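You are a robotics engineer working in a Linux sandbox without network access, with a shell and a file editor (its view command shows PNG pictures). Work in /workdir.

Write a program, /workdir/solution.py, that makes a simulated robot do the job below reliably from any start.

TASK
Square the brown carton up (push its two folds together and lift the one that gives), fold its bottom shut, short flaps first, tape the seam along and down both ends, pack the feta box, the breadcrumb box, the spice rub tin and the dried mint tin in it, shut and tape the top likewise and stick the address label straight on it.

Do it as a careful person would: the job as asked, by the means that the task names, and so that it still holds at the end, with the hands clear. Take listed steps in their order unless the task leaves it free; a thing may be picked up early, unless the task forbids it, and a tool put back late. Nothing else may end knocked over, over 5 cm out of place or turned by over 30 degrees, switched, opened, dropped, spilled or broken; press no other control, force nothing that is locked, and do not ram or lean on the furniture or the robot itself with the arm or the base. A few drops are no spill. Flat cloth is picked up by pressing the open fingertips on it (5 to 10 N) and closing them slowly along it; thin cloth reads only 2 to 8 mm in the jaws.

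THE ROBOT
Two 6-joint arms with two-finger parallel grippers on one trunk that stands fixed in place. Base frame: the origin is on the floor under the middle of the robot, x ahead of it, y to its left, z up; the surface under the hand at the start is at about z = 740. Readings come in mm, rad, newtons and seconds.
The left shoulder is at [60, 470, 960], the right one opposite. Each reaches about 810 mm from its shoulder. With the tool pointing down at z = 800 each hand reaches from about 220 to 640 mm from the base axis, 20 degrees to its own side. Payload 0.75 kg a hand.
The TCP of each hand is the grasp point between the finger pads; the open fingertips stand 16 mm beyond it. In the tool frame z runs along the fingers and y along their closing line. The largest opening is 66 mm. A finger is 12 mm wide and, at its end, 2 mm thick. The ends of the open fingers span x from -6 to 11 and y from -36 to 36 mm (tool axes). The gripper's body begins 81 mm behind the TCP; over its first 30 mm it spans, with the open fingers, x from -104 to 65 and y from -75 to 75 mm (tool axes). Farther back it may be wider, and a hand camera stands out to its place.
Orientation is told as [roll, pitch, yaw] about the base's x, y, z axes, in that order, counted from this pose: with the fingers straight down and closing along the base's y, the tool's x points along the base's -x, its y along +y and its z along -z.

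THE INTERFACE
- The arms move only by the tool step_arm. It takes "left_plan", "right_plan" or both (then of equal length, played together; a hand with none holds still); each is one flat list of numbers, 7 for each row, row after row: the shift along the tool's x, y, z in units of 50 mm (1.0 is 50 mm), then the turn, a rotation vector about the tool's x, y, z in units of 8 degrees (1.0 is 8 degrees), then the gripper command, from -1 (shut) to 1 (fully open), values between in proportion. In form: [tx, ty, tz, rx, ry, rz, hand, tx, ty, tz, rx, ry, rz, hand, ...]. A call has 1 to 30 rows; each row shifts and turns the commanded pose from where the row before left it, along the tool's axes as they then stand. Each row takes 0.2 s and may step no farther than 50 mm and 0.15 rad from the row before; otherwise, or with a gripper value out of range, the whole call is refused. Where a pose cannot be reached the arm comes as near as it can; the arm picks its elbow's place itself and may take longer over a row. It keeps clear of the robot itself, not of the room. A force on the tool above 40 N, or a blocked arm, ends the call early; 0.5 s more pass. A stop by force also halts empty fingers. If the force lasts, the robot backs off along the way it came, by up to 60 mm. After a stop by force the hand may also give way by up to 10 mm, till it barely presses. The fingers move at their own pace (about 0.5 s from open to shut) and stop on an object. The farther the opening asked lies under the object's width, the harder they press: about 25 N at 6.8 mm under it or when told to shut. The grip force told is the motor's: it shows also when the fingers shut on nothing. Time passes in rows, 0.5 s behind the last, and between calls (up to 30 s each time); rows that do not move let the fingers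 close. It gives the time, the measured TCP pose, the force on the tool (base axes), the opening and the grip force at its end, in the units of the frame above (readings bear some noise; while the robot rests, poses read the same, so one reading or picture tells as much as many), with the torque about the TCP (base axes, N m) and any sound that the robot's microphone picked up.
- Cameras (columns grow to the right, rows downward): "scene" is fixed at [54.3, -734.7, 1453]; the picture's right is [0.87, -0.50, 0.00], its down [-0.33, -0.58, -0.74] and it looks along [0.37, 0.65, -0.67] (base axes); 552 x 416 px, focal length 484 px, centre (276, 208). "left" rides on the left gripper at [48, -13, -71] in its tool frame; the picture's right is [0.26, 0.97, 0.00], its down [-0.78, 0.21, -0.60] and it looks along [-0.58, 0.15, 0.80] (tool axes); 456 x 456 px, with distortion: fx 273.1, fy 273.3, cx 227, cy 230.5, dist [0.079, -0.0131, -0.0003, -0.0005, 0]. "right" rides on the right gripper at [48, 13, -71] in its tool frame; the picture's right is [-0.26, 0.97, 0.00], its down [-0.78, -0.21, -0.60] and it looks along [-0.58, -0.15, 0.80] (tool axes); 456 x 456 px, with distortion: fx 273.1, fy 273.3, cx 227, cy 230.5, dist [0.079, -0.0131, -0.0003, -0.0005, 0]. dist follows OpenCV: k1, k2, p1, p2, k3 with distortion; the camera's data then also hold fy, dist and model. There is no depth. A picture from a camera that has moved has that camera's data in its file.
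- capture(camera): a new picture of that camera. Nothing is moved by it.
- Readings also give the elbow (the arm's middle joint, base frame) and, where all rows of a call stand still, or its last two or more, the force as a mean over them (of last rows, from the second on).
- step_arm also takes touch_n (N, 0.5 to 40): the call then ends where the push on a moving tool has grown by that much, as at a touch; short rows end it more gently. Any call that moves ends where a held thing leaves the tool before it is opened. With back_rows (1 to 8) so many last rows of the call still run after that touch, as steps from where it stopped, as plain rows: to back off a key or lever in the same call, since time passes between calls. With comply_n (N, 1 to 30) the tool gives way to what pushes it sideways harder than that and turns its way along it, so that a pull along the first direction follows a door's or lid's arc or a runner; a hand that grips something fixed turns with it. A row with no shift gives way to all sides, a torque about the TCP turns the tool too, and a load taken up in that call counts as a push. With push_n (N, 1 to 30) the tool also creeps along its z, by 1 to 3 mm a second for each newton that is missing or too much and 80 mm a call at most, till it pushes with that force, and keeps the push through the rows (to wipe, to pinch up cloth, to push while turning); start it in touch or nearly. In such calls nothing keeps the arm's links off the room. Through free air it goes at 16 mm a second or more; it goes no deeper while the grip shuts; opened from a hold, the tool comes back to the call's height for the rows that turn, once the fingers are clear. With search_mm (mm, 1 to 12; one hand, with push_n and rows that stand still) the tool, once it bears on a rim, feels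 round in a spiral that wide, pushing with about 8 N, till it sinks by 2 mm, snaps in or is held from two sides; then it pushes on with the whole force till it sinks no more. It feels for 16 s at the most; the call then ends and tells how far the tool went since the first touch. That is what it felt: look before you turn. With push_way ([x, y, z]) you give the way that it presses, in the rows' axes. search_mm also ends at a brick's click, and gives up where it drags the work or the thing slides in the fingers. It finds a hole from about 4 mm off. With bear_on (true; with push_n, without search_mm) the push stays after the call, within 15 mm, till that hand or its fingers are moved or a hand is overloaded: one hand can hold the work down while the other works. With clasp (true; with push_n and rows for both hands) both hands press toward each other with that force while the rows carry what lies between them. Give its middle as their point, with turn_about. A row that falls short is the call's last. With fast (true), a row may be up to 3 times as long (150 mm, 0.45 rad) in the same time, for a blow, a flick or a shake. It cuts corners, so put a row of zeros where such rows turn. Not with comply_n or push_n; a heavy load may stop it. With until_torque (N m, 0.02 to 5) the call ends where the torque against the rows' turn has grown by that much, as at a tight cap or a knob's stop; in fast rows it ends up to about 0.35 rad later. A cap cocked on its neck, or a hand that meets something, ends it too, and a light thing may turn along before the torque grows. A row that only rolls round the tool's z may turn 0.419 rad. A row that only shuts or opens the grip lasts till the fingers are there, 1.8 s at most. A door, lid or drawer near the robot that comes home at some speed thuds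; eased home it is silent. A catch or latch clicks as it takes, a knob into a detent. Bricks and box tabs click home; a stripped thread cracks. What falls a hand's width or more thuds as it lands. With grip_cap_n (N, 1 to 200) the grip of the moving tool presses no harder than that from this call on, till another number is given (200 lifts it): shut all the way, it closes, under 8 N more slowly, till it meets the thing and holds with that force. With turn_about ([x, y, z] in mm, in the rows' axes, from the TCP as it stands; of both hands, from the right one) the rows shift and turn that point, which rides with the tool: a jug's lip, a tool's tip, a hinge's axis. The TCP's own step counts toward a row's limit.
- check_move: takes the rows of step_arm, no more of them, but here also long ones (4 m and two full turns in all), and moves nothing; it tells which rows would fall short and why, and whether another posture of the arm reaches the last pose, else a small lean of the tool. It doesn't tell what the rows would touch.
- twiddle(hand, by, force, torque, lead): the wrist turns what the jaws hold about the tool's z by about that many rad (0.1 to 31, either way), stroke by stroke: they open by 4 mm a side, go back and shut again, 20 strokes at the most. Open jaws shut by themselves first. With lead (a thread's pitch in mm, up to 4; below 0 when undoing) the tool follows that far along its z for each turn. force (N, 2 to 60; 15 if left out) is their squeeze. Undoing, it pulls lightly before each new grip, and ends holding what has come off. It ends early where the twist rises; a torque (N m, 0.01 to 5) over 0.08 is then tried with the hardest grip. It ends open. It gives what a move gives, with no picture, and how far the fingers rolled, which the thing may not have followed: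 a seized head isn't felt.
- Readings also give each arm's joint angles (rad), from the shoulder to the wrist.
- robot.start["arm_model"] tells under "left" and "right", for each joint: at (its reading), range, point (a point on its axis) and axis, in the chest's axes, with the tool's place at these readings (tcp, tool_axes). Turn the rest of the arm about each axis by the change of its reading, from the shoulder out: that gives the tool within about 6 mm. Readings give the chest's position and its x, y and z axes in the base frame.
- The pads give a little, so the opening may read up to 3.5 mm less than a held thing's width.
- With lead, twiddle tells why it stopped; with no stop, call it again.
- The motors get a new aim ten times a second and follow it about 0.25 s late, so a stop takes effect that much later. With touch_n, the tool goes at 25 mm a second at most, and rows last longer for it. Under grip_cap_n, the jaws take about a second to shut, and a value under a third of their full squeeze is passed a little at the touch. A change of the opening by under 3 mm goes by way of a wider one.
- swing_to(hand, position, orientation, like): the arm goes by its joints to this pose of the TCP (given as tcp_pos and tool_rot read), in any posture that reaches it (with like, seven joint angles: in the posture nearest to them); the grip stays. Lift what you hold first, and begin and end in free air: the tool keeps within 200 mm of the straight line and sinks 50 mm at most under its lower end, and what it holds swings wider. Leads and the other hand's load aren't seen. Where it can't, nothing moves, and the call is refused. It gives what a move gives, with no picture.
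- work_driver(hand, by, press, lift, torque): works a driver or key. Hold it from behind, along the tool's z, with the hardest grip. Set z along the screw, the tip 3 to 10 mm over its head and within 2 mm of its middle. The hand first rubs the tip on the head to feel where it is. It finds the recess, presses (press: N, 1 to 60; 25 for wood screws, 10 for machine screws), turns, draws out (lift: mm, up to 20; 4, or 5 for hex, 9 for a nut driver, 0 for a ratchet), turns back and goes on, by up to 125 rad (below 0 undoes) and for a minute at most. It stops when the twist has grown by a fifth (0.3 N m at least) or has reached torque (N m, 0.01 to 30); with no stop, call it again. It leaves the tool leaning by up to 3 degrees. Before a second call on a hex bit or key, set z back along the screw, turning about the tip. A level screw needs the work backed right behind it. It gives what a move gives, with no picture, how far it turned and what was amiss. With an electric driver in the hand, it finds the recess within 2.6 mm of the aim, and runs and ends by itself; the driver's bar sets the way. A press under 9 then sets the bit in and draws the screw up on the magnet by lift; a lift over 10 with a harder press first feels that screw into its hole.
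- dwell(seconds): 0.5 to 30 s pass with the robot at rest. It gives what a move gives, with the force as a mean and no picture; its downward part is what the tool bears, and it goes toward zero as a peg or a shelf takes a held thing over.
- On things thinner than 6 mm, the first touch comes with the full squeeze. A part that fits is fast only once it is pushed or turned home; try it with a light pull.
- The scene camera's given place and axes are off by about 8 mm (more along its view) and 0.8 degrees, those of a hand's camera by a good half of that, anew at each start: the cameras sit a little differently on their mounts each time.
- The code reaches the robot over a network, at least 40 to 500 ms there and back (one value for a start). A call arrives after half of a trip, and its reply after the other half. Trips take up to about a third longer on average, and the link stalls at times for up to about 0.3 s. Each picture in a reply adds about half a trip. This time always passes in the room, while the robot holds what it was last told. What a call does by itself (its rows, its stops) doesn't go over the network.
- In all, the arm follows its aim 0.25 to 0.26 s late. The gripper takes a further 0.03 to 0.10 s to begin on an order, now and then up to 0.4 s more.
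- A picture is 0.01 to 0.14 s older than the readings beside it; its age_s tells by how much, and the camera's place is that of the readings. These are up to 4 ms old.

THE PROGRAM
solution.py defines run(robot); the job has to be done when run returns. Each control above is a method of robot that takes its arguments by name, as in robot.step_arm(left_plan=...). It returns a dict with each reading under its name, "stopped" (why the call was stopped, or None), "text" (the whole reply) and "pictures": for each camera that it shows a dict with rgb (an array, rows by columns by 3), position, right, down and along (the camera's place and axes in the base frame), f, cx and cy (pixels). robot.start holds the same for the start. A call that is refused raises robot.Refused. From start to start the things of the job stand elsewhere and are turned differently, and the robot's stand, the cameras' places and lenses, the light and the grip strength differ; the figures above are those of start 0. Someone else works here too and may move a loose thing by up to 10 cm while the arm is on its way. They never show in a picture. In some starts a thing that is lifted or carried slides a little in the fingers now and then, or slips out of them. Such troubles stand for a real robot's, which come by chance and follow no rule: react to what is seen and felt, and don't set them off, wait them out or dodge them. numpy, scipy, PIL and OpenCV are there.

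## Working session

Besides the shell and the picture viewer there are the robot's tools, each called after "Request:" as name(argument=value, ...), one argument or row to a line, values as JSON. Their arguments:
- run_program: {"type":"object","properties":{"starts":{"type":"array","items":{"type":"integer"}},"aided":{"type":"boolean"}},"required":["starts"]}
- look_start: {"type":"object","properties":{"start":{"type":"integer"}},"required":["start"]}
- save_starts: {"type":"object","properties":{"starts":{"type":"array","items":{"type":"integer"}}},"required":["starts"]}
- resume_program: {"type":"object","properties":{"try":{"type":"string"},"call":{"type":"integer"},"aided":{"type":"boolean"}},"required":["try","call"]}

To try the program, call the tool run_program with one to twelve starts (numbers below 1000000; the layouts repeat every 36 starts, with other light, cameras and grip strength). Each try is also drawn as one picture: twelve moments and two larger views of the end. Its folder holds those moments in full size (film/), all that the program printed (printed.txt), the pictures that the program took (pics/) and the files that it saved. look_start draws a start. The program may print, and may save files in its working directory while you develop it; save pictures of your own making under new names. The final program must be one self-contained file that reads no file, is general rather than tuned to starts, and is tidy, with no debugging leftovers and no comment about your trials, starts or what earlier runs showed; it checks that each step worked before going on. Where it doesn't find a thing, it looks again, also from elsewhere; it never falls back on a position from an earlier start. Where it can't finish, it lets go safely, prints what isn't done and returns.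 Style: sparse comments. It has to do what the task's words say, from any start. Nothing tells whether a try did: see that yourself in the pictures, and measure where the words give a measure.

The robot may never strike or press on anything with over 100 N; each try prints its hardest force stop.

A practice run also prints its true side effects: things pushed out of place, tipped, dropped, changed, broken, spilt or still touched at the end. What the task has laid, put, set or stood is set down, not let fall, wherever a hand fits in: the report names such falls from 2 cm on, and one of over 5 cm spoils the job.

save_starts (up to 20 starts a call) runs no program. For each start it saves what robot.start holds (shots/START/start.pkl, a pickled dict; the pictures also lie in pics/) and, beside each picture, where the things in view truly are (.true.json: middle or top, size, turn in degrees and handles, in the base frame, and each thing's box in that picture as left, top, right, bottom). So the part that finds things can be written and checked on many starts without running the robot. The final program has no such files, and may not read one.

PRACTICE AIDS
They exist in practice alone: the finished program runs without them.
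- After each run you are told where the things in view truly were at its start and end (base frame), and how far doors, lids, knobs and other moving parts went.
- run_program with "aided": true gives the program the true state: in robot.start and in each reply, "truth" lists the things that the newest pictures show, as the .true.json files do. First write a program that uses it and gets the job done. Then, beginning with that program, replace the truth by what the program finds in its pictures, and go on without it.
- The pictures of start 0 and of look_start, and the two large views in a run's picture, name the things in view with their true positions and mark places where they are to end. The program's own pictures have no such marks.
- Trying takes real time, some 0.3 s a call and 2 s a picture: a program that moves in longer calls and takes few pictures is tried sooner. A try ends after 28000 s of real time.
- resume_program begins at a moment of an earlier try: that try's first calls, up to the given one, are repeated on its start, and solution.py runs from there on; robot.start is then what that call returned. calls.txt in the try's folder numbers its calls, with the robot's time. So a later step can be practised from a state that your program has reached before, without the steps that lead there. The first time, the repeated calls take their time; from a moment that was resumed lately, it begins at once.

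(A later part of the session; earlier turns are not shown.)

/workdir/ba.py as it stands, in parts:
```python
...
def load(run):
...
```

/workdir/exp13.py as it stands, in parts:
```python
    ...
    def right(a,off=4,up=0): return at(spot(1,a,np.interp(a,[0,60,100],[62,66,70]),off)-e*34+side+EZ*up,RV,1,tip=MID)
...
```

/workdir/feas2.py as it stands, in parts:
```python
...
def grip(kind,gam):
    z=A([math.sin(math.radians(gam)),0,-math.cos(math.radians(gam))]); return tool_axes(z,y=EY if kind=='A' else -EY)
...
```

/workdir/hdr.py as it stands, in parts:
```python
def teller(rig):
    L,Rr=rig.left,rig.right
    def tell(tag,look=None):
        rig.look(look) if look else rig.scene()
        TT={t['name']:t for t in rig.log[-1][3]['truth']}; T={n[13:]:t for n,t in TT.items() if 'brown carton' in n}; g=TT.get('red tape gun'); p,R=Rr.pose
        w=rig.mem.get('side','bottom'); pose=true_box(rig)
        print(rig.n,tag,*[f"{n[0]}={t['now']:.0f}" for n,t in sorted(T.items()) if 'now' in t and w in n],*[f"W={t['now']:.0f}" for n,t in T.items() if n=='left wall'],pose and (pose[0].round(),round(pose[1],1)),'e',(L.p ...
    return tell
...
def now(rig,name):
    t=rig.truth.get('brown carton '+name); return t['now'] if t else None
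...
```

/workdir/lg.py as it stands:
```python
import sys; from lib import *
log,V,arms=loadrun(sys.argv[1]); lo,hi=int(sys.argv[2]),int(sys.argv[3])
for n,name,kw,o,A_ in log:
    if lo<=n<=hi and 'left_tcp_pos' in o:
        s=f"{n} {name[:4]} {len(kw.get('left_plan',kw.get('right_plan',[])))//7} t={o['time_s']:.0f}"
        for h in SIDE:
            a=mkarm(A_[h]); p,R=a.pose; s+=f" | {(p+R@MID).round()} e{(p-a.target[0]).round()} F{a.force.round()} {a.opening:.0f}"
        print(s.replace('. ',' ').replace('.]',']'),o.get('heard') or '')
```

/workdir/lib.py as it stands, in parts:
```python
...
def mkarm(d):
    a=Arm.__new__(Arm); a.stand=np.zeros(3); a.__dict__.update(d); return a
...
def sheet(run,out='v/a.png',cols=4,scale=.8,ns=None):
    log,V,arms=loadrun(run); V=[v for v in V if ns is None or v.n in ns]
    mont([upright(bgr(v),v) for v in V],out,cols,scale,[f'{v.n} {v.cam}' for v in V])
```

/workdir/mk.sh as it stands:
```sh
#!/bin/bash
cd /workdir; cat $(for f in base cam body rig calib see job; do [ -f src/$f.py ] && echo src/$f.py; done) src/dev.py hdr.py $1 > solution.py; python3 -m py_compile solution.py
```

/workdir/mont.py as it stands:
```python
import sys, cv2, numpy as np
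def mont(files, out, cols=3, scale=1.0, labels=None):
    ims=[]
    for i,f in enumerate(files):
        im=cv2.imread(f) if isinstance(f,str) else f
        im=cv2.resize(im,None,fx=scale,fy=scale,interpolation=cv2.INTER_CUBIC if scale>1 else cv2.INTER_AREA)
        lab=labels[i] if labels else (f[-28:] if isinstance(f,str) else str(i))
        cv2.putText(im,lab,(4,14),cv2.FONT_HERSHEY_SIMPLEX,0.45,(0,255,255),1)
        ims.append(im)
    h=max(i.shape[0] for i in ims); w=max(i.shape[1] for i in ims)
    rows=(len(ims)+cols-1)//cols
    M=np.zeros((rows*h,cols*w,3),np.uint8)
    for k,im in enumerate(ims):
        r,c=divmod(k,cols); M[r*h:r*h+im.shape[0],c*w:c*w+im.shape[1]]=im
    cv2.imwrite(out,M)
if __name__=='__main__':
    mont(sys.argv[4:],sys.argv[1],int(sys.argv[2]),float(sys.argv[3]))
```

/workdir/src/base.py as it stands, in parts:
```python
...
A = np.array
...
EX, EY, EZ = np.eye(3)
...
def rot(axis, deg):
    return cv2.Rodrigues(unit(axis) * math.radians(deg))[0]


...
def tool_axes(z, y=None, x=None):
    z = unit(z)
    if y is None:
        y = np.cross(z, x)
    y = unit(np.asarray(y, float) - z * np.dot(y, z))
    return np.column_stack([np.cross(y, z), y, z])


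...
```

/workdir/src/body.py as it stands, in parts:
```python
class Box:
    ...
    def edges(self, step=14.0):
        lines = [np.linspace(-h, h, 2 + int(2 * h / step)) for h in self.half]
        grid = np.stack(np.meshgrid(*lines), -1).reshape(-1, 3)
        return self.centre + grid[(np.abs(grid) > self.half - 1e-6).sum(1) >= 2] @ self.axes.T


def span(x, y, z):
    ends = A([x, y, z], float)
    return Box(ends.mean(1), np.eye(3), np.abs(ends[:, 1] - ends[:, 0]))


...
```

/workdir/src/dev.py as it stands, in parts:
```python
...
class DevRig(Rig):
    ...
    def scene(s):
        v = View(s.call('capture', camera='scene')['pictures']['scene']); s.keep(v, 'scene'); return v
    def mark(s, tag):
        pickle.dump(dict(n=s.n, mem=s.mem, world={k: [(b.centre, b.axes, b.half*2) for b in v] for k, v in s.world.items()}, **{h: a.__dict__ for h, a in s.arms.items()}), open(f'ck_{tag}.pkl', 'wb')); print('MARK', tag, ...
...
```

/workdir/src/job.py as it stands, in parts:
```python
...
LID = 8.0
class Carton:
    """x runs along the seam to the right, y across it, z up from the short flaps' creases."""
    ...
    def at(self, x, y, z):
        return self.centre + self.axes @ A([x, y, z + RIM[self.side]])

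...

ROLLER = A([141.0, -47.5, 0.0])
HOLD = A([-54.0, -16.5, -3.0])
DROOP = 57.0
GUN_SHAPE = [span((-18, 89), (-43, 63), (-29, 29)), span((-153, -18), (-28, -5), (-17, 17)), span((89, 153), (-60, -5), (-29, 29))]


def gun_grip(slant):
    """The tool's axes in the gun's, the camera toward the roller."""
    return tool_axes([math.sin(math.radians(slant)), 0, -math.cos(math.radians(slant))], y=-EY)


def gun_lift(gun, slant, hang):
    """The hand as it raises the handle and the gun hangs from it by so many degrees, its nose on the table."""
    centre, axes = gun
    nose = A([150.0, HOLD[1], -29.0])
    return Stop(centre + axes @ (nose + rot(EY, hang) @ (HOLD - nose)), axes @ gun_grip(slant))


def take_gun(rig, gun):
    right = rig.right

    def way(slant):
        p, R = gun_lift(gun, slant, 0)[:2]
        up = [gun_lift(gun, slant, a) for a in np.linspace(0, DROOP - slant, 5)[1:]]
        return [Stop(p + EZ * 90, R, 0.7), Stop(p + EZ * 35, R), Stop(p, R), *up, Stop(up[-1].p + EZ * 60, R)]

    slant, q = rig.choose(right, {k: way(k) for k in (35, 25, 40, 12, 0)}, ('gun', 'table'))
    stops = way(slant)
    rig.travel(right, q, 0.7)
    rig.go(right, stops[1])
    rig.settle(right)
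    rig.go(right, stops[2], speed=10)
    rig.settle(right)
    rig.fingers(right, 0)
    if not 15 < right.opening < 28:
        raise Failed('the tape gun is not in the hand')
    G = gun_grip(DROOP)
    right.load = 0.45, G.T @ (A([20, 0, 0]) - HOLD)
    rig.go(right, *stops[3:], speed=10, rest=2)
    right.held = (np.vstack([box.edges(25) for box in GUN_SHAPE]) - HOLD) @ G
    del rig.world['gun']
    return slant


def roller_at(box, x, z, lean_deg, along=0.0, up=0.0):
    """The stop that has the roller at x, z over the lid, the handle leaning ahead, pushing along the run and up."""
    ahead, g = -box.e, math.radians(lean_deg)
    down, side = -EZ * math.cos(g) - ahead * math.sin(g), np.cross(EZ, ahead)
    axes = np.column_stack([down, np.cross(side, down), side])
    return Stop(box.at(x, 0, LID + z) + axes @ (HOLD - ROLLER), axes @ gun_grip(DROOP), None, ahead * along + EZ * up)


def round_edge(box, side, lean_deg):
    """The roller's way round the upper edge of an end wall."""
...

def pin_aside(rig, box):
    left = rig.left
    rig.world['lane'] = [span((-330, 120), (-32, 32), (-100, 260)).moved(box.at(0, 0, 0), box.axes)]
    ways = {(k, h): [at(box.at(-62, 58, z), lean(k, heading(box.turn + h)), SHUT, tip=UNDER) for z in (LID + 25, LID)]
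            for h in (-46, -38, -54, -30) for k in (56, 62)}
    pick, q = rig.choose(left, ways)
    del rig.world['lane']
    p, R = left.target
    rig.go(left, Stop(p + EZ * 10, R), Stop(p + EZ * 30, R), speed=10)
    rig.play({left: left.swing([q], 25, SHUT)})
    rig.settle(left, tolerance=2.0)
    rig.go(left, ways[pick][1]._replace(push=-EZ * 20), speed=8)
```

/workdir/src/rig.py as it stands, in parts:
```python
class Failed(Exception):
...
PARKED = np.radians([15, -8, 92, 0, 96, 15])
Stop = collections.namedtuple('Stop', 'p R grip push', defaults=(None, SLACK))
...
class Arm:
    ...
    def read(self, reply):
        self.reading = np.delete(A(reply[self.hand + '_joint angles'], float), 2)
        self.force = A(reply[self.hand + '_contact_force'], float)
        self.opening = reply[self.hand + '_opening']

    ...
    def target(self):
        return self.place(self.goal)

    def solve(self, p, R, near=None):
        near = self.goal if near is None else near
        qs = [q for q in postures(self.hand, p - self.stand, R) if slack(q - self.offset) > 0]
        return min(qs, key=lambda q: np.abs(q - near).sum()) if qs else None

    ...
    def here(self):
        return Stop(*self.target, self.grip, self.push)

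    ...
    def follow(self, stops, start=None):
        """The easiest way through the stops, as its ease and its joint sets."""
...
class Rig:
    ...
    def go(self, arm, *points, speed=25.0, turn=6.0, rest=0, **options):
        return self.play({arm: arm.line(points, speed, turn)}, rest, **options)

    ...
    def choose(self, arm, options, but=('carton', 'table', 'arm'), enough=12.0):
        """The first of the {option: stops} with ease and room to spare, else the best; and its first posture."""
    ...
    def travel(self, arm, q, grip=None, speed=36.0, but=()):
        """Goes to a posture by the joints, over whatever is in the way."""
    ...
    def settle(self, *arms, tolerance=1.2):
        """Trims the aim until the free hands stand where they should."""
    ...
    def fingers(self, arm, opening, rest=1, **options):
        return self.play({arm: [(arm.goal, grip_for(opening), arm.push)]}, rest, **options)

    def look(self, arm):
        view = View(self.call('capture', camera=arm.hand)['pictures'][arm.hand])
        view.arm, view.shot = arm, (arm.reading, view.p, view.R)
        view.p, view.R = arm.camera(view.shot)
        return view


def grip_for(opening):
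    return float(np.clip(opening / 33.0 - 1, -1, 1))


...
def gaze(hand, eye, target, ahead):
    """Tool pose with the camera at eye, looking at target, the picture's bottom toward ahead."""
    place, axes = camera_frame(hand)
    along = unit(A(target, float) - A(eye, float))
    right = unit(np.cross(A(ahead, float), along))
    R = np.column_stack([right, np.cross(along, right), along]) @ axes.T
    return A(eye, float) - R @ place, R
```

Request:
resume_program(
  try="040_start25",
  call=124,
  aided=true,
)

```text
start 25: the program ran to its end; ended at 394 s after 95 calls; force stops 0; side effects: kit carton back bottom is still touched; kit carton front bottom is still touched; picture: runs/042_start25/film.png
truly, at the start (base frame, mm): brown carton middle [460.0, -163.0, 742.0], turned -90.0 degrees; feta box middle [443.0, 239.0, 766.0], turned -92.0 degrees; brown carton inside top [415.0, -163.0, 823.0], turned -90.0 degrees; breadcrumb box middle [347.0, 243.0, 768.0], turned -92.0 degrees; spice rub tin middle [439.0, 129.0, 767.0], turned 178.0 degrees; dried mint tin middle [343.0, 133.0, 769.0], turned 178.0 degrees; address label middle [581.0, 60.0, 815.0], turned -90.0 degrees; goods board middle [393.0, 193.0, 744.0], turned 178.0 degrees; brown carton left bottom flap middle [372.0, -128.0, 748.0], turned to 0.0 degrees (shut 90.0, open 0.0); brown carton front bottom flap middle [368.0, -163.0, 742.0], turned to 0.0 degrees (shut 90.0, open 0.0); brown carton left wall middle [459.0, -128.0, 748.0], turned to 2.0 degrees (shut 90.0, open 0.0); label feeder middle [607.0, 60.0, 777.0], turned -90.0 degrees; brown carton back bottom flap middle [369.0, -323.0, 751.0], turned to 0.0 degrees (shut 90.0, open 0.0); brown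 carton right bottom flap middle [373.0, -358.0, 745.0], turned to -0.0 degrees (shut 90.0, open 0.0); brown carton back wall middle [460.0, -323.0, 751.0], turned to 178.0 degrees (shut 90.0, open 0.0); brown carton left top flap middle [547.0, -127.0, 748.0], turned to 0.0 degrees (shut 90.0, open 0.0)
truly, at the end (base frame, mm): brown carton middle [347.0, -282.0, 871.0], turned -50.0 degrees; feta box middle [443.0, 239.0, 766.0], turned -92.0 degrees; brown carton inside top [410.0, -230.0, 916.0], turned -50.0 degrees; breadcrumb box middle [347.0, 243.0, 768.0], turned -92.0 degrees; spice rub tin middle [439.0, 129.0, 767.0], turned 178.0 degrees; dried mint tin middle [343.0, 133.0, 769.0], turned 178.0 degrees; address label middle [581.0, 60.0, 815.0], turned -90.0 degrees; brown carton left bottom flap middle [362.0, -173.0, 918.0], turned to 90.1 degrees (shut 90.0, open 0.0); brown carton front bottom flap middle [379.0, -256.0, 922.0], turned to 90.3 degrees (shut 90.0, open 0.0); red tape gun middle [448.0, -565.0, 769.0], turned 4.0 degrees; brown carton back bottom flap middle [444.0, -206.0, 922.0], turned to 90.3 degrees (shut 90.0, open 0.0); brown carton left wall middle [337.0, -141.0, 871.0], turned to 88.7 degrees (shut 90.0, open 0.0); brown carton back wall middle [475.0, -180.0, 871.0], turned to 91.3 degrees (shut 90.0, open 0.0); brown carton right bottom flap middle [461.0, -289.0, 918.0], turned to 90.1 degrees (shut 90.0, open 0.0); brown carton left top flap middle [337.0, -141.0, 784.0], turned to 0.0 degrees (shut 90.0, open 0.0); brown carton back top flap middle [475.0, -180.0, 780.0], turned to 0.4 degrees (shut 90.0, open 0.0)
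truly, parts that move: brown carton left bottom flap turns from 90 (shut) to 0 (open) degrees: 0 at the start, 0 to 144.3 on the way, 90.1 at the end; brown carton front bottom flap turns from 90 (shut) to 0 (open) degrees: 0 at the start, 0 to 90.3 on the way, 90.3 at the end; brown carton left wall turns from 90 (shut) to 0 (open) degrees: 2 at the start, 2 to 89.5 on the way, 88.7 at the end; brown carton back bottom flap turns from 90 (shut) to 0 (open) degrees: 0 at the start, 0 to 90.3 on the way, 90.3 at the end; brown carton right bottom flap turns from 90 (shut) to 0 (open) degrees: -0 at the start, -0 to 143.5 on the way, 90.1 at the end; brown carton back wall turns from 90 (shut) to 0 (open) degrees: 178 at the start, 90.5 to 178 on the way, 91.3 at the end; brown carton left top flap turns from 90 (shut) to 0 (open) degrees: 0 at the start, 0 to 0 on the way, 0 at the end; brown carton right wall turns from 90 (shut) to 0 (open) degrees: 89.3 at the start, 88.7 to 89.5 on the way, 88.7 at the end
35 -42 -14 21.8 [(2, 806.0, 809.0), (2, 807.0, 809.0)] [ 398. -586.  799.]
35 -42 -8 21.8 [(1, 817.0, 819.0), (1, 818.0, 820.0)] [ 407. -582.  811.]
35 -42 0 21.8 [(2, 815.0, 818.0), (2, 816.0, 819.0)] [ 410. -582.  820.]
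35 -42 8 21.6 [(0, 816.0, 816.0), (0, 818.0, 817.0)] [ 407. -580.  825.]
10 -40 -11 21.8 [(2, 806.0, 808.0), (1, 808.0, 810.0)] [ 405. -574.  801.]
10 -40 0 21.8 [(7, 812.0, 823.0), (16, 808.0, 833.0)] [ 410. -582.  819.]
```

```bash
cd /workdir
cat > /tmp/s2.py <<'E'
import sys; sys.path.insert(0,'/workdir')
from lib import *
import lib,pickle
st=pickle.load(open('/workdir/runs/040_start25/ck_held.pkl','rb')); right=mkarm(st['right']); right.offset*=0
lib.HOLD[:]=[-42,-16.5,-8]
for slant in (30,40):
  lib.DROOP=slant
  for side in ('bottom','top'):
    for C in ((415,-230),(415,-160)):
      out=[]
      for turn in range(-75,-14,10):
        box=Carton(C,turn,side)
        way=[roller_at(box,150,-50,8),roller_at(box,130,12,8),roller_at(box,45,12,20),roller_at(box,-115,12,53),roller_at(box,-131,-72,53),roller_at(box,-150,-72,25)]
        e,w=right.follow(way); out.append(f'{turn}:{e:.0f}')
      print(slant,side,C,*out)
E
python3 /tmp/s2.py
```

```text
30 bottom (415, -230) -75:6 -65:9 -55:15 -45:14 -35:11 -25:-99 -15:-99
30 bottom (415, -160) -75:-99 -65:5 -55:10 -45:15 -35:12 -25:7 -15:-99
30 top (415, -230) -75:-99 -65:-99 -55:-99 -45:-99 -35:-1 -25:-99 -15:-99
30 top (415, -160) -75:-99 -65:-99 -55:-99 -45:-99 -35:1 -25:-99 -15:-99
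40 bottom (415, -230) -75:19 -65:21 -55:26 -45:29 -35:25 -25:21 -15:15
40 bottom (415, -160) -75:-99 -65:4 -55:22 -45:28 -35:27 -25:22 -15:16
40 top (415, -230) -75:6 -65:6 -55:15 -45:14 -35:10 -25:-99 -15:-99
40 top (415, -160) -75:-99 -65:6 -55:8 -45:16 -35:14 -25:9 -15:-99
```

```bash
cd /workdir && python3 - <<'E'
s=open('src/job.py').read()
a=s.index('ROLLER = A('); b=s.index('def roller_at')
s=s[:a]+'''ROLLER = A([141.0, -47.5, 0.0])
HOLD = A([-42.0, -16.5, -7.0])
GUN_GRIP = tool_axes([math.sin(math.radians(40)), 0, -math.cos(math.radians(40))], y=-EY)
GUN_SHAPE = [span((-18, 89), (-43, 63), (-29, 29)), span((-153, -18), (-28, -5), (-17, 17)), span((89, 153), (-60, -5), (-29, 29))]


def gun_way(gun):
    centre, axes = gun
    p, R = centre + axes @ HOLD, axes @ GUN_GRIP
    return [Stop(p + EZ * 100, R), Stop(p + EZ * 45, R), Stop(p, R)]


def take_gun(rig, gun):
    right = rig.right
    high, over, down = gun_way(gun)
    rig.travel(right, rig.choose(right, {0: [high, down]}, ('gun', 'table'))[1], grip_for(48))
    rig.go(right, over)
    rig.settle(right)
    rig.go(right, down, speed=10)
    rig.settle(right)
    rig.fingers(right, 0)
    if not 17 < right.opening < 26:
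        raise Failed('the tape gun is not in the hand')
    right.load = 0.45, GUN_GRIP.T @ (A([10, 0, 0]) - HOLD)
    right.held = (np.vstack([box.edges(25) for box in GUN_SHAPE]) - HOLD) @ GUN_GRIP
    del rig.world['gun']
    rig.go(right, high, speed=15)


'''+s[b:]
s=s.replace('gun_grip(DROOP)','GUN_GRIP')
open('src/job.py','w').write(s)
h=open('hdr.py').read().replace('gun_grip(DROOP)','GUN_GRIP'); open('hdr.py','w').write(h)
E
cat >> hdr.py <<'E'
def gun_teller(rig,box):
    L,Rr=rig.left,rig.right; tell=teller(rig)
    def t2(tag,look=None):
        tell(tag,look); c=rig.truth['brown carton']; p,R=Rr.pose; r=p+R@GUN_GRIP.T@(ROLLER-HOLD)
        print('    ',c['centre'],c['yaw'],c['tilt'],'gun tilt',rig.truth.get('red tape gun',{}).get('tilt'),'roller',((r-box.at(0,0,LID))@box.axes).round(),'F',(Rr.force@box.axes).round(),(L.force@box.axes).round())
    return t2
E
cat > exp19.py <<'E'
RESUME='/workdir/runs/040_start25/ck_held.pkl'
def experiment(rig):
    L,Rr=rig.left,rig.right; box=Carton(*rig.mem['box']); t2=gun_teller(rig,box); t=rig.mem['T']['red tape gun']
    take_gun(rig,(A(t['centre']),rot(EZ,t['yaw'])))
    way=[roller_at(box,175,-10,3),roller_at(box,150,-50,5),roller_at(box,130,12,5),roller_at(box,-115,12,48),roller_at(box,-131,-78,53),roller_at(box,-131,-78,25)]
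    rig.travel(Rr,rig.choose(Rr,{0:way})[1],speed=24); rig.go(Rr,way[1]); rig.settle(Rr); t2('wall'); rig.mark('wall')
    rig.go(L,L.here()._replace(push=-EZ*26))
    rig.go(Rr,roller_at(box,140,-50,5),roller_at(box,130.5,-50,5),roller_at(box,130.5,-50,5,8),speed=5,rest=1); t2('press')
    rig.go(Rr,roller_at(box,130.5,-25,5,8,5),speed=6); t2('up')
    rig.go(Rr,*round_edge(box,1,5),speed=6); t2('edge',L)
    rig.go(Rr,roller_at(box,45,12,25,7,-10),speed=8); t2('top',L); rig.scene(); rig.mark('top')
E
./mk.sh exp19.py && python3 dry.py
```

```text
dry ok 144 calls 41 sPICK take_gun right 13 0
CHK 127 n=3 take_gun r:gun=7@2
CHK 128 n=5 take_gun r:gun=6@0 r:table=9@4
CHK 129 n=1 take_gun r:gun=-12@0 r:table=9@0
PICK experiment right 28 0
```

Request:
resume_program(
  try="040_start25",
  call=124,
  aided=true,
)

```text
start 25: the program ran to its end; ended at 305 s after 23 calls; force stops 0; side effects: kit carton back bottom is still touched; kit carton front bottom is still touched; kit gun is still touched; picture: runs/043_start25/film.png
truly, at the start (base frame, mm): brown carton middle [460.0, -163.0, 742.0], turned -90.0 degrees; feta box middle [443.0, 239.0, 766.0], turned -92.0 degrees; brown carton inside top [415.0, -163.0, 823.0], turned -90.0 degrees; breadcrumb box middle [347.0, 243.0, 768.0], turned -92.0 degrees; spice rub tin middle [439.0, 129.0, 767.0], turned 178.0 degrees; dried mint tin middle [343.0, 133.0, 769.0], turned 178.0 degrees; address label middle [581.0, 60.0, 815.0], turned -90.0 degrees; goods board middle [393.0, 193.0, 744.0], turned 178.0 degrees; brown carton left bottom flap middle [372.0, -128.0, 748.0], turned to 0.0 degrees (shut 90.0, open 0.0); brown carton front bottom flap middle [368.0, -163.0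, 742.0], turned to 0.0 degrees (shut 90.0, open 0.0); brown carton left wall middle [459.0, -128.0, 748.0], turned to 2.0 degrees (shut 90.0, open 0.0); label feeder middle [607.0, 60.0, 777.0], turned -90.0 degrees; brown carton back bottom flap middle [369.0, -323.0, 751.0], turned to 0.0 degrees (shut 90.0, open 0.0); brown carton right bottom flap middle [373.0, -358.0, 745.0], turned to -0.0 degrees (shut 90.0, open 0.0); brown carton back wall middle [460.0, -323.0, 751.0], turned to 178.0 degrees (shut 90.0, open 0.0); brown carton left top flap middle [547.0, -127.0, 748.0], turned to 0.0 degrees (shut 90.0, open 0.0)
truly, at the end (base frame, mm): brown carton middle [347.0, -282.0, 871.0], turned -50.0 degrees; feta box middle [443.0, 239.0, 766.0], turned -92.0 degrees; brown carton inside top [410.0, -230.0, 916.0], turned -50.0 degrees; breadcrumb box middle [347.0, 243.0, 768.0], turned -92.0 degrees; spice rub tin middle [439.0, 129.0, 767.0], turned 178.0 degrees; dried mint tin middle [343.0, 133.0, 769.0], turned 178.0 degrees; address label middle [581.0, 60.0, 815.0], turned -90.0 degrees; brown carton left bottom flap middle [362.0, -173.0, 915.0], turned to 95.1 degrees (shut 90.0, open 0.0); red tape gun middle [429.0, -250.0, 1083.0], turned -36.0 degrees; brown carton front bottom flap middle [379.0, -256.0, 922.0], turned to 90.5 degrees (shut 90.0, open 0.0); brown carton back bottom flap middle [444.0, -206.0, 922.0], turned to 90.6 degrees (shut 90.0, open 0.0); brown carton left wall middle [337.0, -141.0, 871.0], turned to 88.7 degrees (shut 90.0, open 0.0); brown carton right bottom flap middle [461.0, -289.0, 913.0], turned to 96.8 degrees (shut 90.0, open 0.0); brown carton front top flap middle [348.0, -282.0, 780.0], turned to 0.4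 degrees (shut 90.0, open 0.0); brown carton right wall middle [486.0, -321.0, 871.0], turned to 88.7 degrees (shut 90.0, open 0.0); brown carton right top flap middle [486.0, -321.0, 784.0], turned to -0.0 degrees (shut 90.0, open 0.0)
truly, parts that move: brown carton left bottom flap turns from 90 (shut) to 0 (open) degrees: 0 at the start, 0 to 95.1 on the way, 95.1 at the end; brown carton front bottom flap turns from 90 (shut) to 0 (open) degrees: 0 at the start, 0 to 90.5 on the way, 90.5 at the end; brown carton left wall turns from 90 (shut) to 0 (open) degrees: 2 at the start, 2 to 88.7 on the way, 88.7 at the end; brown carton back bottom flap turns from 90 (shut) to 0 (open) degrees: 0 at the start, 0 to 90.6 on the way, 90.6 at the end; brown carton right bottom flap turns from 90 (shut) to 0 (open) degrees: -0 at the start, -0 to 96.8 on the way, 96.8 at the end; brown carton back wall turns from 90 (shut) to 0 (open) degrees: 178 at the start, 91.3 to 178 on the way, 91.3 at the end; brown carton left top flap turns from 90 (shut) to 0 (open) degrees: 0 at the start, 0 to 0 on the way, 0 at the end; brown carton right wall turns from 90 (shut) to 0 (open) degrees: 88.7 at the start, 88.7 to 88.7 on the way, 88.7 at the end
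137 wall b=90 f=90 l=90 r=90 W=89 (array([ 412., -231.]), -50.4) e [-2.  0. -5.] [ 0. -0. -1.] [ 4.  2. -3.] [-89. -15.   9.]
     [347.0, -282.0, 871.0] -50.0 90 gun tilt 97 roller [151.   0. -51.] F [ 5.  9. -2.] [-1. -1. 28.]
MARK wall 137
140 press b=90 f=90 l=90 r=90 W=89 (array([ 412., -231.]), -50.4) e [-2.  1. -4.] [-3.  2.  0.] [ 3.  1. -2.] [-89. -16.   8.]
     [347.0, -282.0, 871.0] -50.0 90 gun tilt 96 roller [133.  -0. -50.] F [ 9.  9. -3.] [ 1. -1. 33.]
142 up b=90 f=90 l=90 r=90 W=89 (array([ 412., -231.]), -50.4) e [-2.  1. -4.] [-3.  7.  7.] [ 3.  2. -2.] [-90. -16.   9.]
     [347.0, -282.0, 871.0] -50.0 90 gun tilt 98 roller [131.   5. -18.] F [  4.   2. -10.] [ 2. -1. 34.]
144 edge b=90 f=90 l=91 r=92 W=89 (array([ 412., -231.]), -50.4) e [-2.  1. -4.] [-8.  9.  2.] [ 3.  2. -2.] [-90. -15.   8.]
     [347.0, -282.0, 871.0] -50.0 90 gun tilt 97 roller [105.   0.  14.] F [5. 6. 8.] [ 2. -0. 32.]
146 top b=91 f=90 l=95 r=97 W=89 (array([ 412., -231.]), -50.4) e [-2.  1. -5.] [-5.  3. -3.] [ 1.  1. -2.] [-91. -18.   9.]
     [347.0, -282.0, 871.0] -50.0 90 gun tilt 94 roller [47. -1. 12.] F [ 2.  2. 12.] [ 2. -0. 32.]
MARK top 147
```

```bash
cd /workdir && python3 -c "
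from lib import *
sheet('043',cols=3,scale=.9)"; python3 lg.py 043 125 146
```

```text
125 step 30 t=263 | [ 376 -188  925] e[-1  0 -4] F[ 1 -2 29] 66 | [ 477 -495  908] e[1 1 3] F[ 7 -2 -2] 48 
126 step 9 t=266 | [ 374 -189  925] e[-2  0 -5] F[ 0 -1 29] 66 | [ 414 -586  854] e[1 0 1] F[ 7 -3 -2] 48 
127 step 3 t=268 | [ 374 -189  925] e[-2  0 -5] F[-2  2 28] 66 | [ 413 -588  798] e[-0 -2  1] F[ 2 -0  3] 48 
128 step 1 t=269 | [ 374 -189  925] e[-2  0 -5] F[-1  1 29] 66 | [ 413 -586  797] e[ 0  0 -1] F[ 2 -1  3] 48 
129 step 5 t=271 | [ 374 -189  925] e[-2  0 -5] F[ 0  1 29] 66 | [ 411 -584  751] e[-2  3 -2] F[-4  1  5] 48 
130 step 1 t=272 | [ 374 -189  925] e[-2  0 -5] F[-0  0 27] 66 | [ 412 -588  752] e[-0 -1 -0] F[-2  2 -6] 48 
131 step 2 t=273 | [ 374 -189  925] e[-2  0 -5] F[-1  1 29] 66 | [ 413 -590  753] e[-0 -4  1] F[ 1 -1  1] 22 
132 step 7 t=275 | [ 374 -189  925] e[-2  0 -5] F[-0  1 28] 66 | [ 412 -589  851] e[-1 -2 -1] F[-0  0 -7] 22 
133 step 30 t=282 | [ 374 -189  925] e[-2  0 -5] F[-0  0 27] 66 | [ 558 -434 1069] e[ 1 -1 -3] F[-8  1 -7] 22 
134 step 21 t=287 | [ 374 -188  924] e[-2  0 -5] F[-0  1 29] 66 | [ 549 -373 1085] e[-1 -1 -2] F[10 -1 -2] 22 
135 step 3 t=289 | [ 374 -188  924] e[-2  0 -5] F[ 0  0 29] 66 | [ 529 -350 1045] e[-1 -1 -2] F[10  0 -3] 22 
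136 step 1 t=290 | [ 374 -188  924] e[-2  0 -5] F[-1 -0 28] 66 | [ 530 -349 1047] e[ 0 -0 -1] F[10  2 -2] 22 
138 step 1 t=291 | [ 374 -188  924] e[-2  1 -5] F[ 2 -3 33] 66 | [ 530 -348 1048] e[-0  1  0] F[ 9 -0 -3] 22 
139 step 7 t=294 | [ 375 -188  926] e[-2  1 -4] F[ 0 -2 33] 66 | [ 515 -331 1048] e[-3  2  0] F[12 -2 -3] 22 
141 step 5 t=296 | [ 375 -188  926] e[-2  1 -4] F[ 1 -2 34] 66 | [ 515 -327 1080] e[-3  7  7] F[  4  -2 -10] 22 
143 step 9 t=299 | [ 375 -188  926] e[-2  1 -4] F[ 1 -1 32] 66 | [ 502 -315 1112] e[-8  9  2] F[ 8 -0  8] 22 
145 step 18 t=304 | [ 374 -187  924] e[-2  1 -5] F[ 1 -2 32] 66 | [ 420 -218 1102] e[-5  3 -3] F[ 2 -0 12] 22 
```

View /workdir/v/a.png

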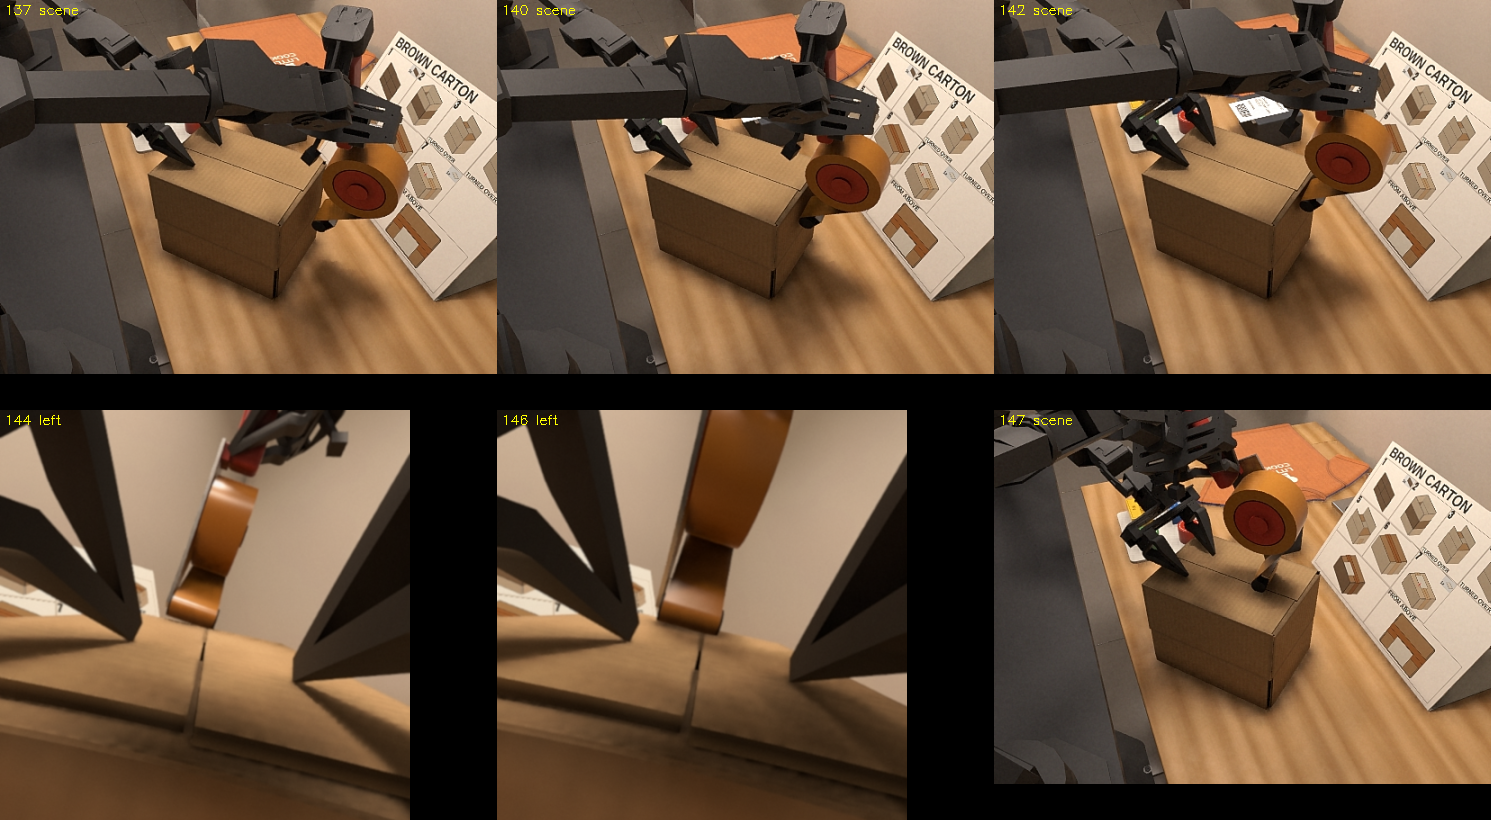

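```bash
cd /workdir && python3 - <<'E'
s=open('src/job.py').read()
a=s.index('def roller_at'); b=s.index('def pin_aside')
s=s[:a]+'''class Taper:
    """Stops for the hand that put the gun's roller on the seam."""

    def __init__(self, box):
        self.box, self.hold, self.grip = box, HOLD, GUN_GRIP

    def correct(self, shift, droop):
        """Takes in that the roller lies so far to the gun's open side, and its nose has sunk by the angle."""
        back = rot(EY, -droop)
        self.hold, self.grip = ROLLER + back @ (self.hold - ROLLER - EZ * shift), back @ self.grip

    def at(self, x, z, tilt, along=0.0, up=0.0):
        """The roller at x, z over the lid, the handle tilted ahead, pushing along the run and up."""
        ahead, g = -self.box.e, math.radians(tilt)
        down, side = -EZ * math.cos(g) - ahead * math.sin(g), np.cross(EZ, ahead)
        axes = np.column_stack([down, np.cross(side, down), side])
        return Stop(self.box.at(x, 0, LID + z) + axes @ (self.hold - ROLLER), axes @ self.grip, None, ahead * along + EZ * up)

    def round_edge(self, side, tilt):
        turns = np.radians(np.linspace(0, 90, 5) + (side < 0) * 90)
        return [self.at(side * 118.5 + 12 * c, 12 * s, tilt, 7 * c + 7 * s, 7 * c - 7 * s) for s, c in zip(np.sin(turns), np.cos(turns))]


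'''+s[b:]
open('src/job.py','w').write(s)
h=open('hdr.py').read()
h=h[:h.index('def gun_teller')]+'''def gun_error(rig,tp):
    g=rig.truth['red tape gun']; p,R=rig.right.pose; c,h=[tp.grip@R.T@(A(x)-p)+tp.hold for x in (g['centre'],g['handles'][0])]
    d=math.degrees(math.atan2(h[2]-c[2],93)); return c[2]-141*math.sin(math.radians(d)),d,c
def gun_teller(rig,tp):
    L,Rr=rig.left,rig.right; box=tp.box
    def t2(tag,look=None):
        rig.look(look) if look else rig.scene()
        c=rig.truth['brown carton']; p,R=Rr.pose; r=p+R@tp.grip.T@(ROLLER-tp.hold); s,d,gc=gun_error(rig,tp)
        print(rig.n,tag,c['centre'],c['yaw'],'f',now(rig,'front '+box.side+' flap'),'gun',round(s),round(d),gc.round(),'roller',((r-box.at(0,0,LID))@box.axes).round(),'F',(Rr.force@box.axes).round(),(L.force@box.axes).round())
    return t2
def ripped(rig,since):
    return any('rip' in str(e[3].get('heard','')) for e in rig.log if e[0]>since)
'''
open('hdr.py','w').write(h)
E
cat > exp19.py <<'E'
RESUME='/workdir/runs/043_start25/ck_wall.pkl'
def experiment(rig):
    L,Rr=rig.left,rig.right; box=Carton(*rig.mem['box']); tp=Taper(box); t2=gun_teller(rig,tp)
    rig.scene(); s,d,_=gun_error(rig,tp); print(s,d); tp.correct(s,d)
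    rig.go(L,L.here()._replace(push=-EZ*26)); n=rig.n
    for g in (5,-15,-30,-45,-60):
        rig.go(Rr,tp.at(145,-45,g),speed=15,turn=3); rig.settle(Rr)
        rig.go(Rr,tp.at(130.5,-45,g),tp.at(130.5,-45,g,13),speed=5,rest=2); t2(f'press {g}')
        rig.go(Rr,tp.at(130.5,-25,g,13,2),speed=5); t2('up')
        if ripped(rig,n): break
        rig.go(Rr,tp.at(145,-25,g),speed=8)
    rig.mark('stuck')
E
./mk.sh exp19.py && python3 dry.py
```

```text
dry ok 169 calls 37 s
```

Request:
resume_program(
  try="043_start25",
  call=137,
  aided=true,
)

```text
start 25: the program ran to its end; ended at 302 s after 10 calls; force stops 0; side effects: kit carton back bottom is still touched; kit carton front bottom is still touched; kit gun is still touched; picture: runs/044_start25/film.png
truly, at the start (base frame, mm): brown carton middle [460.0, -163.0, 742.0], turned -90.0 degrees; feta box middle [443.0, 239.0, 766.0], turned -92.0 degrees; brown carton inside top [415.0, -163.0, 823.0], turned -90.0 degrees; breadcrumb box middle [347.0, 243.0, 768.0], turned -92.0 degrees; spice rub tin middle [439.0, 129.0, 767.0], turned 178.0 degrees; dried mint tin middle [343.0, 133.0, 769.0], turned 178.0 degrees; address label middle [581.0, 60.0, 815.0], turned -90.0 degrees; goods board middle [393.0, 193.0, 744.0], turned 178.0 degrees; brown carton left bottom flap middle [372.0, -128.0, 748.0], turned to 0.0 degrees (shut 90.0, open 0.0); brown carton front bottom flap middle [368.0, -163.0, 742.0], turned to 0.0 degrees (shut 90.0, open 0.0); brown carton left wall middle [459.0, -128.0, 748.0], turned to 2.0 degrees (shut 90.0, open 0.0); label feeder middle [607.0, 60.0, 777.0], turned -90.0 degrees; brown carton back bottom flap middle [369.0, -323.0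, 751.0], turned to 0.0 degrees (shut 90.0, open 0.0); brown carton right bottom flap middle [373.0, -358.0, 745.0], turned to -0.0 degrees (shut 90.0, open 0.0); brown carton back wall middle [460.0, -323.0, 751.0], turned to 178.0 degrees (shut 90.0, open 0.0); brown carton left top flap middle [547.0, -127.0, 748.0], turned to 0.0 degrees (shut 90.0, open 0.0)
truly, at the end (base frame, mm): brown carton middle [347.0, -282.0, 871.0], turned -50.0 degrees; feta box middle [443.0, 239.0, 766.0], turned -92.0 degrees; brown carton inside top [410.0, -230.0, 916.0], turned -50.0 degrees; breadcrumb box middle [347.0, 243.0, 768.0], turned -92.0 degrees; spice rub tin middle [439.0, 129.0, 767.0], turned 178.0 degrees; dried mint tin middle [343.0, 133.0, 769.0], turned 178.0 degrees; address label middle [581.0, 60.0, 815.0], turned -90.0 degrees; brown carton left bottom flap middle [362.0, -173.0, 918.0], turned to 90.1 degrees (shut 90.0, open 0.0); red tape gun middle [515.0, -350.0, 1047.0], turned -45.0 degrees; brown carton front bottom flap middle [379.0, -256.0, 922.0], turned to 90.3 degrees (shut 90.0, open 0.0); brown carton back bottom flap middle [444.0, -206.0, 922.0], turned to 90.3 degrees (shut 90.0, open 0.0); brown carton left wall middle [337.0, -141.0, 871.0], turned to 88.7 degrees (shut 90.0, open 0.0); brown carton back wall middle [475.0, -180.0, 871.0], turned to 91.3 degrees (shut 90.0, open 0.0); brown carton right bottom flap middle [461.0, -289.0, 918.0], turned to 90.0 degrees (shut 90.0, open 0.0); brown carton front top flap middle [348.0, -282.0, 780.0], turned to 0.4 degrees (shut 90.0, open 0.0); brown carton right wall middle [486.0, -321.0, 871.0], turned to 88.7 degrees (shut 90.0, open 0.0)
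truly, parts that move: brown carton left bottom flap turns from 90 (shut) to 0 (open) degrees: 0 at the start, 0 to 90.1 on the way, 90.1 at the end; brown carton front bottom flap turns from 90 (shut) to 0 (open) degrees: 0 at the start, 0 to 90.3 on the way, 90.3 at the end; brown carton left wall turns from 90 (shut) to 0 (open) degrees: 2 at the start, 2 to 88.7 on the way, 88.7 at the end; brown carton back bottom flap turns from 90 (shut) to 0 (open) degrees: 0 at the start, 0 to 90.3 on the way, 90.3 at the end; brown carton right bottom flap turns from 90 (shut) to 0 (open) degrees: -0 at the start, -0 to 90 on the way, 90 at the end; brown carton back wall turns from 90 (shut) to 0 (open) degrees: 178 at the start, 91.3 to 178 on the way, 91.3 at the end; brown carton left top flap turns from 90 (shut) to 0 (open) degrees: 0 at the start, 0 to 0 on the way, 0 at the end; brown carton right wall turns from 90 (shut) to 0 (open) degrees: 88.7 at the start, 88.7 to 88.7 on the way, 88.7 at the end
-23.595023490956336 8.319628541731625
144 SOUND rip
145 press 5 [347.0, -282.0, 871.0] -50.0 f 90.3 gun -1 1 [3. 2. 0.] roller [125.  -1. -44.] F [ 7.  4. -4.] [ 4. -1. 34.]
146 SOUND rip
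147 up [347.0, -282.0, 871.0] -50.0 f 90.3 gun -1 0 [2. 4. 0.] roller [122.   1. -22.] F [  7.   0. -10.] [ 3. -1. 33.]
MARK stuck 147
```

```bash
cd /workdir
cat > exp19.py <<'E'
RESUME='/workdir/runs/044_start25/ck_stuck.pkl'
def experiment(rig):
    L,Rr=rig.left,rig.right; box=Carton(*rig.mem['box']); tp=Taper(box); t2=gun_teller(rig,tp); tp.correct(-23.6,8.3)
    rig.go(Rr,*tp.round_edge(1,5),speed=6); t2('edge',L)
    rig.go(Rr,tp.at(45,12,20,9,-10),speed=8); t2('top',L); rig.scene(); rig.mark('top')
    pin_aside(rig,box); t2('aside'); rig.mark('aside')
    rig.go(Rr,tp.at(-100,12,53,9,-10),speed=8,turn=2); t2('far'); rig.mark('far')
    rig.go(Rr,*tp.round_edge(-1,53),tp.at(-130.5,-72,53,-9,-7),speed=6); t2('down'); rig.mark('down')
E
./mk.sh exp19.py && python3 dry.py
```

```text
dry ok 161 calls 26 sPICK pin_aside left 15 (62, -46)
```

Request:
resume_program(
  try="044_start25",
  call=147,
  aided=true,
)

```text
start 25: the program ran to its end; ended at 333 s after 15 calls; force stops 0; side effects: kit carton back bottom is still touched; kit gun is still touched; picture: runs/045_start25/film.png
truly, at the start (base frame, mm): brown carton middle [460.0, -163.0, 742.0], turned -90.0 degrees; feta box middle [443.0, 239.0, 766.0], turned -92.0 degrees; brown carton inside top [415.0, -163.0, 823.0], turned -90.0 degrees; breadcrumb box middle [347.0, 243.0, 768.0], turned -92.0 degrees; spice rub tin middle [439.0, 129.0, 767.0], turned 178.0 degrees; dried mint tin middle [343.0, 133.0, 769.0], turned 178.0 degrees; address label middle [581.0, 60.0, 815.0], turned -90.0 degrees; goods board middle [393.0, 193.0, 744.0], turned 178.0 degrees; brown carton left bottom flap middle [372.0, -128.0, 748.0], turned to 0.0 degrees (shut 90.0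, open 0.0); brown carton front bottom flap middle [368.0, -163.0, 742.0], turned to 0.0 degrees (shut 90.0, open 0.0); brown carton left wall middle [459.0, -128.0, 748.0], turned to 2.0 degrees (shut 90.0, open 0.0); label feeder middle [607.0, 60.0, 777.0], turned -90.0 degrees; brown carton back bottom flap middle [369.0, -323.0, 751.0], turned to 0.0 degrees (shut 90.0, open 0.0); brown carton right bottom flap middle [373.0, -358.0, 745.0], turned to -0.0 degrees (shut 90.0, open 0.0); brown carton back wall middle [460.0, -323.0, 751.0], turned to 178.0 degrees (shut 90.0, open 0.0); brown carton left top flap middle [547.0, -127.0, 748.0], turned to 0.0 degrees (shut 90.0, open 0.0)
truly, at the end (base frame, mm): brown carton middle [347.0, -282.0, 871.0], turned -50.0 degrees; feta box middle [443.0, 239.0, 766.0], turned -92.0 degrees; brown carton inside top [410.0, -230.0, 916.0], turned -50.0 degrees; breadcrumb box middle [347.0, 243.0, 768.0], turned -92.0 degrees; spice rub tin middle [439.0, 129.0, 767.0], turned 178.0 degrees; dried mint tin middle [343.0, 133.0, 769.0], turned 178.0 degrees; address label middle [581.0, 60.0, 815.0], turned -90.0 degrees; brown carton left bottom flap middle [362.0, -173.0, 918.0], turned to 90.6 degrees (shut 90.0, open 0.0); red tape gun middle [274.0, -77.0, 964.0], turned -51.0 degrees; brown carton back bottom flap middle [444.0, -206.0, 922.0], turned to 90.3 degrees (shut 90.0, open 0.0); brown carton left wall middle [336.0, -141.0, 871.0], turned to 88.7 degrees (shut 90.0, open 0.0); brown carton front bottom flap middle [378.0, -256.0, 922.0], turned to 90.3 degrees (shut 90.0, open 0.0); brown carton right bottom flap middle [460.0, -289.0, 918.0], turned to 90.9 degrees (shut 90.0, open 0.0); brown carton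 right wall middle [486.0, -321.0, 871.0], turned to 88.7 degrees (shut 90.0, open 0.0); brown carton front top flap middle [347.0, -282.0, 780.0], turned to 0.6 degrees (shut 90.0, open 0.0); brown carton right top flap middle [486.0, -321.0, 784.0], turned to -0.0 degrees (shut 90.0, open 0.0)
truly, parts that move: brown carton left bottom flap turns from 90 (shut) to 0 (open) degrees: 0 at the start, 0 to 91 on the way, 90.6 at the end; brown carton front bottom flap turns from 90 (shut) to 0 (open) degrees: 0 at the start, 0 to 90.4 on the way, 90.3 at the end; brown carton left wall turns from 90 (shut) to 0 (open) degrees: 2 at the start, 2 to 88.7 on the way, 88.7 at the end; brown carton back bottom flap turns from 90 (shut) to 0 (open) degrees: 0 at the start, 0 to 90.4 on the way, 90.3 at the end; brown carton right bottom flap turns from 90 (shut) to 0 (open) degrees: -0 at the start, -0 to 90.9 on the way, 90.9 at the end; brown carton back wall turns from 90 (shut) to 0 (open) degrees: 178 at the start, 91.3 to 178 on the way, 91.3 at the end; brown carton left top flap turns from 90 (shut) to 0 (open) degrees: 0 at the start, 0 to 0 on the way, 0 at the end; brown carton front top flap turns from 90 (shut) to 0 (open) degrees: 0.4 at the start, 0.4 to 0.6 on the way, 0.6 at the end
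148 SOUND rip, rip
149 edge [347.0, -282.0, 871.0] -50.0 f 90.3 gun -4 1 [ 3.  2. -1.] roller [104.  -1.  13.] F [4. 7. 8.] [ 3. -1. 33.]
150 SOUND rip, rip
151 top [347.0, -282.0, 871.0] -50.0 f 90.4 gun 0 0 [3. 1. 1.] roller [37. -4. 13.] F [2. 4. 9.] [ 2.  1. 33.]
MARK top 152
157 aside [347.0, -282.0, 871.0] -50.0 f 90.3 gun 1 0 [3. 1. 1.] roller [37. -5. 13.] F [1. 3. 8.] [12.  1. 25.]
MARK aside 157
158 SOUND rip, rip, rip, rip
160 far [347.0, -282.0, 871.0] -50.0 f 90.3 gun 4 0 [-1.  5.  4.] roller [-113.   -3.   -0.] F [ 7. -6. -3.] [ 2.  1. 25.]
MARK far 160
161 SOUND snap
162 down [347.0, -282.0, 871.0] -50.0 f 90.3 gun 2 0 [2. 1. 3.] roller [-126.   -8.  -84.] F [-6.  1. -1.] [ 2.  1. 24.]
MARK down 162
```

```bash
cd /workdir && cat > exp21.py <<'E'
RESUME='/workdir/runs/045_start25/ck_down.pkl'
def experiment(rig):
    L,Rr=rig.left,rig.right; box=Carton(*rig.mem['box']); tp=Taper(box); tp.correct(-23.6,8.3)
    rig.go(Rr,tp.at(-160,-60,53),tp.at(-160,60,53),speed=12)
    rig.go(L,Stop(L.target[0]+EZ*60,L.target[1],1.))
    rig.travel(Rr,PARKED,speed=24)
    p,R=gaze('left',box.at(-270,0,70),box.at(-90,0,-20),box.e); rig.travel(L,L.solve(p,R),1.); rig.look(L); rig.scene()
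E
./mk.sh exp21.py && python3 dry.py
```

```text
dry ok 168 calls 15 s
```

Request:
resume_program(
  try="045_start25",
  call=162,
  aided=false,
)

```text
start 25: the program ran to its end; ended at 349 s after 6 calls; force stops 0; side effects: kit gun is still touched; picture: runs/046_start25/film.png
truly, at the start (base frame, mm): brown carton middle [460.0, -163.0, 742.0], turned -90.0 degrees; feta box middle [443.0, 239.0, 766.0], turned -92.0 degrees; brown carton inside top [415.0, -163.0, 823.0], turned -90.0 degrees; breadcrumb box middle [347.0, 243.0, 768.0], turned -92.0 degrees; spice rub tin middle [439.0, 129.0, 767.0], turned 178.0 degrees; dried mint tin middle [343.0, 133.0, 769.0], turned 178.0 degrees; address label middle [581.0, 60.0, 815.0], turned -90.0 degrees; goods board middle [393.0, 193.0, 744.0], turned 178.0 degrees; brown carton left bottom flap middle [372.0, -128.0, 748.0], turned to 0.0 degrees (shut 90.0, open 0.0); brown carton front bottom flap middle [368.0, -163.0, 742.0], turned to 0.0 degrees (shut 90.0, open 0.0); brown carton left wall middle [459.0, -128.0, 748.0], turned to 2.0 degrees (shut 90.0, open 0.0); label feeder middle [607.0, 60.0, 777.0], turned -90.0 degrees; brown carton back bottom flap middle [369.0, -323.0, 751.0], turned to 0.0 degrees (shut 90.0, open 0.0); brown carton right bottom flap middle [373.0, -358.0, 745.0], turned to -0.0 degrees (shut 90.0, open 0.0); brown carton back wall middle [460.0, -323.0, 751.0], turned to 178.0 degrees (shut 90.0, open 0.0); brown carton left top flap middle [547.0, -127.0, 748.0], turned to 0.0 degrees (shut 90.0, open 0.0)
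truly, at the end (base frame, mm): brown carton middle [347.0, -282.0, 871.0], turned -50.0 degrees; feta box middle [443.0, 239.0, 766.0], turned -92.0 degrees; brown carton inside top [410.0, -230.0, 916.0], turned -50.0 degrees; breadcrumb box middle [347.0, 243.0, 768.0], turned -92.0 degrees; spice rub tin middle [439.0, 129.0, 767.0], turned 178.0 degrees; dried mint tin middle [343.0, 133.0, 769.0], turned 178.0 degrees; address label middle [581.0, 60.0, 815.0], turned -90.0 degrees; red tape gun middle [330.0, -411.0, 1065.0], turned 176.0 degrees; brown carton left wall middle [336.0, -141.0, 871.0], turned to 88.7 degrees (shut 90.0, open 0.0); brown carton left bottom flap middle [362.0, -173.0, 918.0], turned to 90.5 degrees (shut 90.0, open 0.0); brown carton left top flap middle [336.0, -141.0, 784.0], turned to 0.0 degrees (shut 90.0, open 0.0); brown carton front bottom flap middle [378.0, -256.0, 922.0], turned to 90.3 degrees (shut 90.0, open 0.0); brown carton back bottom flap middle [444.0, -206.0, 922.0], turned to 90.3 degrees (shut 90.0, open 0.0); brown carton back wall middle [475.0, -180.0, 871.0], turned to 91.3 degrees (shut 90.0, open 0.0); brown carton right bottom flap middle [460.0, -289.0, 918.0], turned to 90.7 degrees (shut 90.0, open 0.0); brown carton right wall middle [486.0, -321.0, 871.0], turned to 88.7 degrees (shut 90.0, open 0.0)
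truly, parts that move: brown carton left bottom flap turns from 90 (shut) to 0 (open) degrees: 0 at the start, 0 to 91 on the way, 90.5 at the end; brown carton front bottom flap turns from 90 (shut) to 0 (open) degrees: 0 at the start, 0 to 90.4 on the way, 90.3 at the end; brown carton left wall turns from 90 (shut) to 0 (open) degrees: 2 at the start, 2 to 88.7 on the way, 88.7 at the end; brown carton back bottom flap turns from 90 (shut) to 0 (open) degrees: 0 at the start, 0 to 90.4 on the way, 90.3 at the end; brown carton right bottom flap turns from 90 (shut) to 0 (open) degrees: -0 at the start, -0 to 90.9 on the way, 90.7 at the end; brown carton back wall turns from 90 (shut) to 0 (open) degrees: 178 at the start, 91.3 to 178 on the way, 91.3 at the end; brown carton left top flap turns from 90 (shut) to 0 (open) degrees: 0 at the start, 0 to 0 on the way, 0 at the end; brown carton front top flap turns from 90 (shut) to 0 (open) degrees: 0.4 at the start, 0.4 to 0.6 on the way, 0.6 at the end
```

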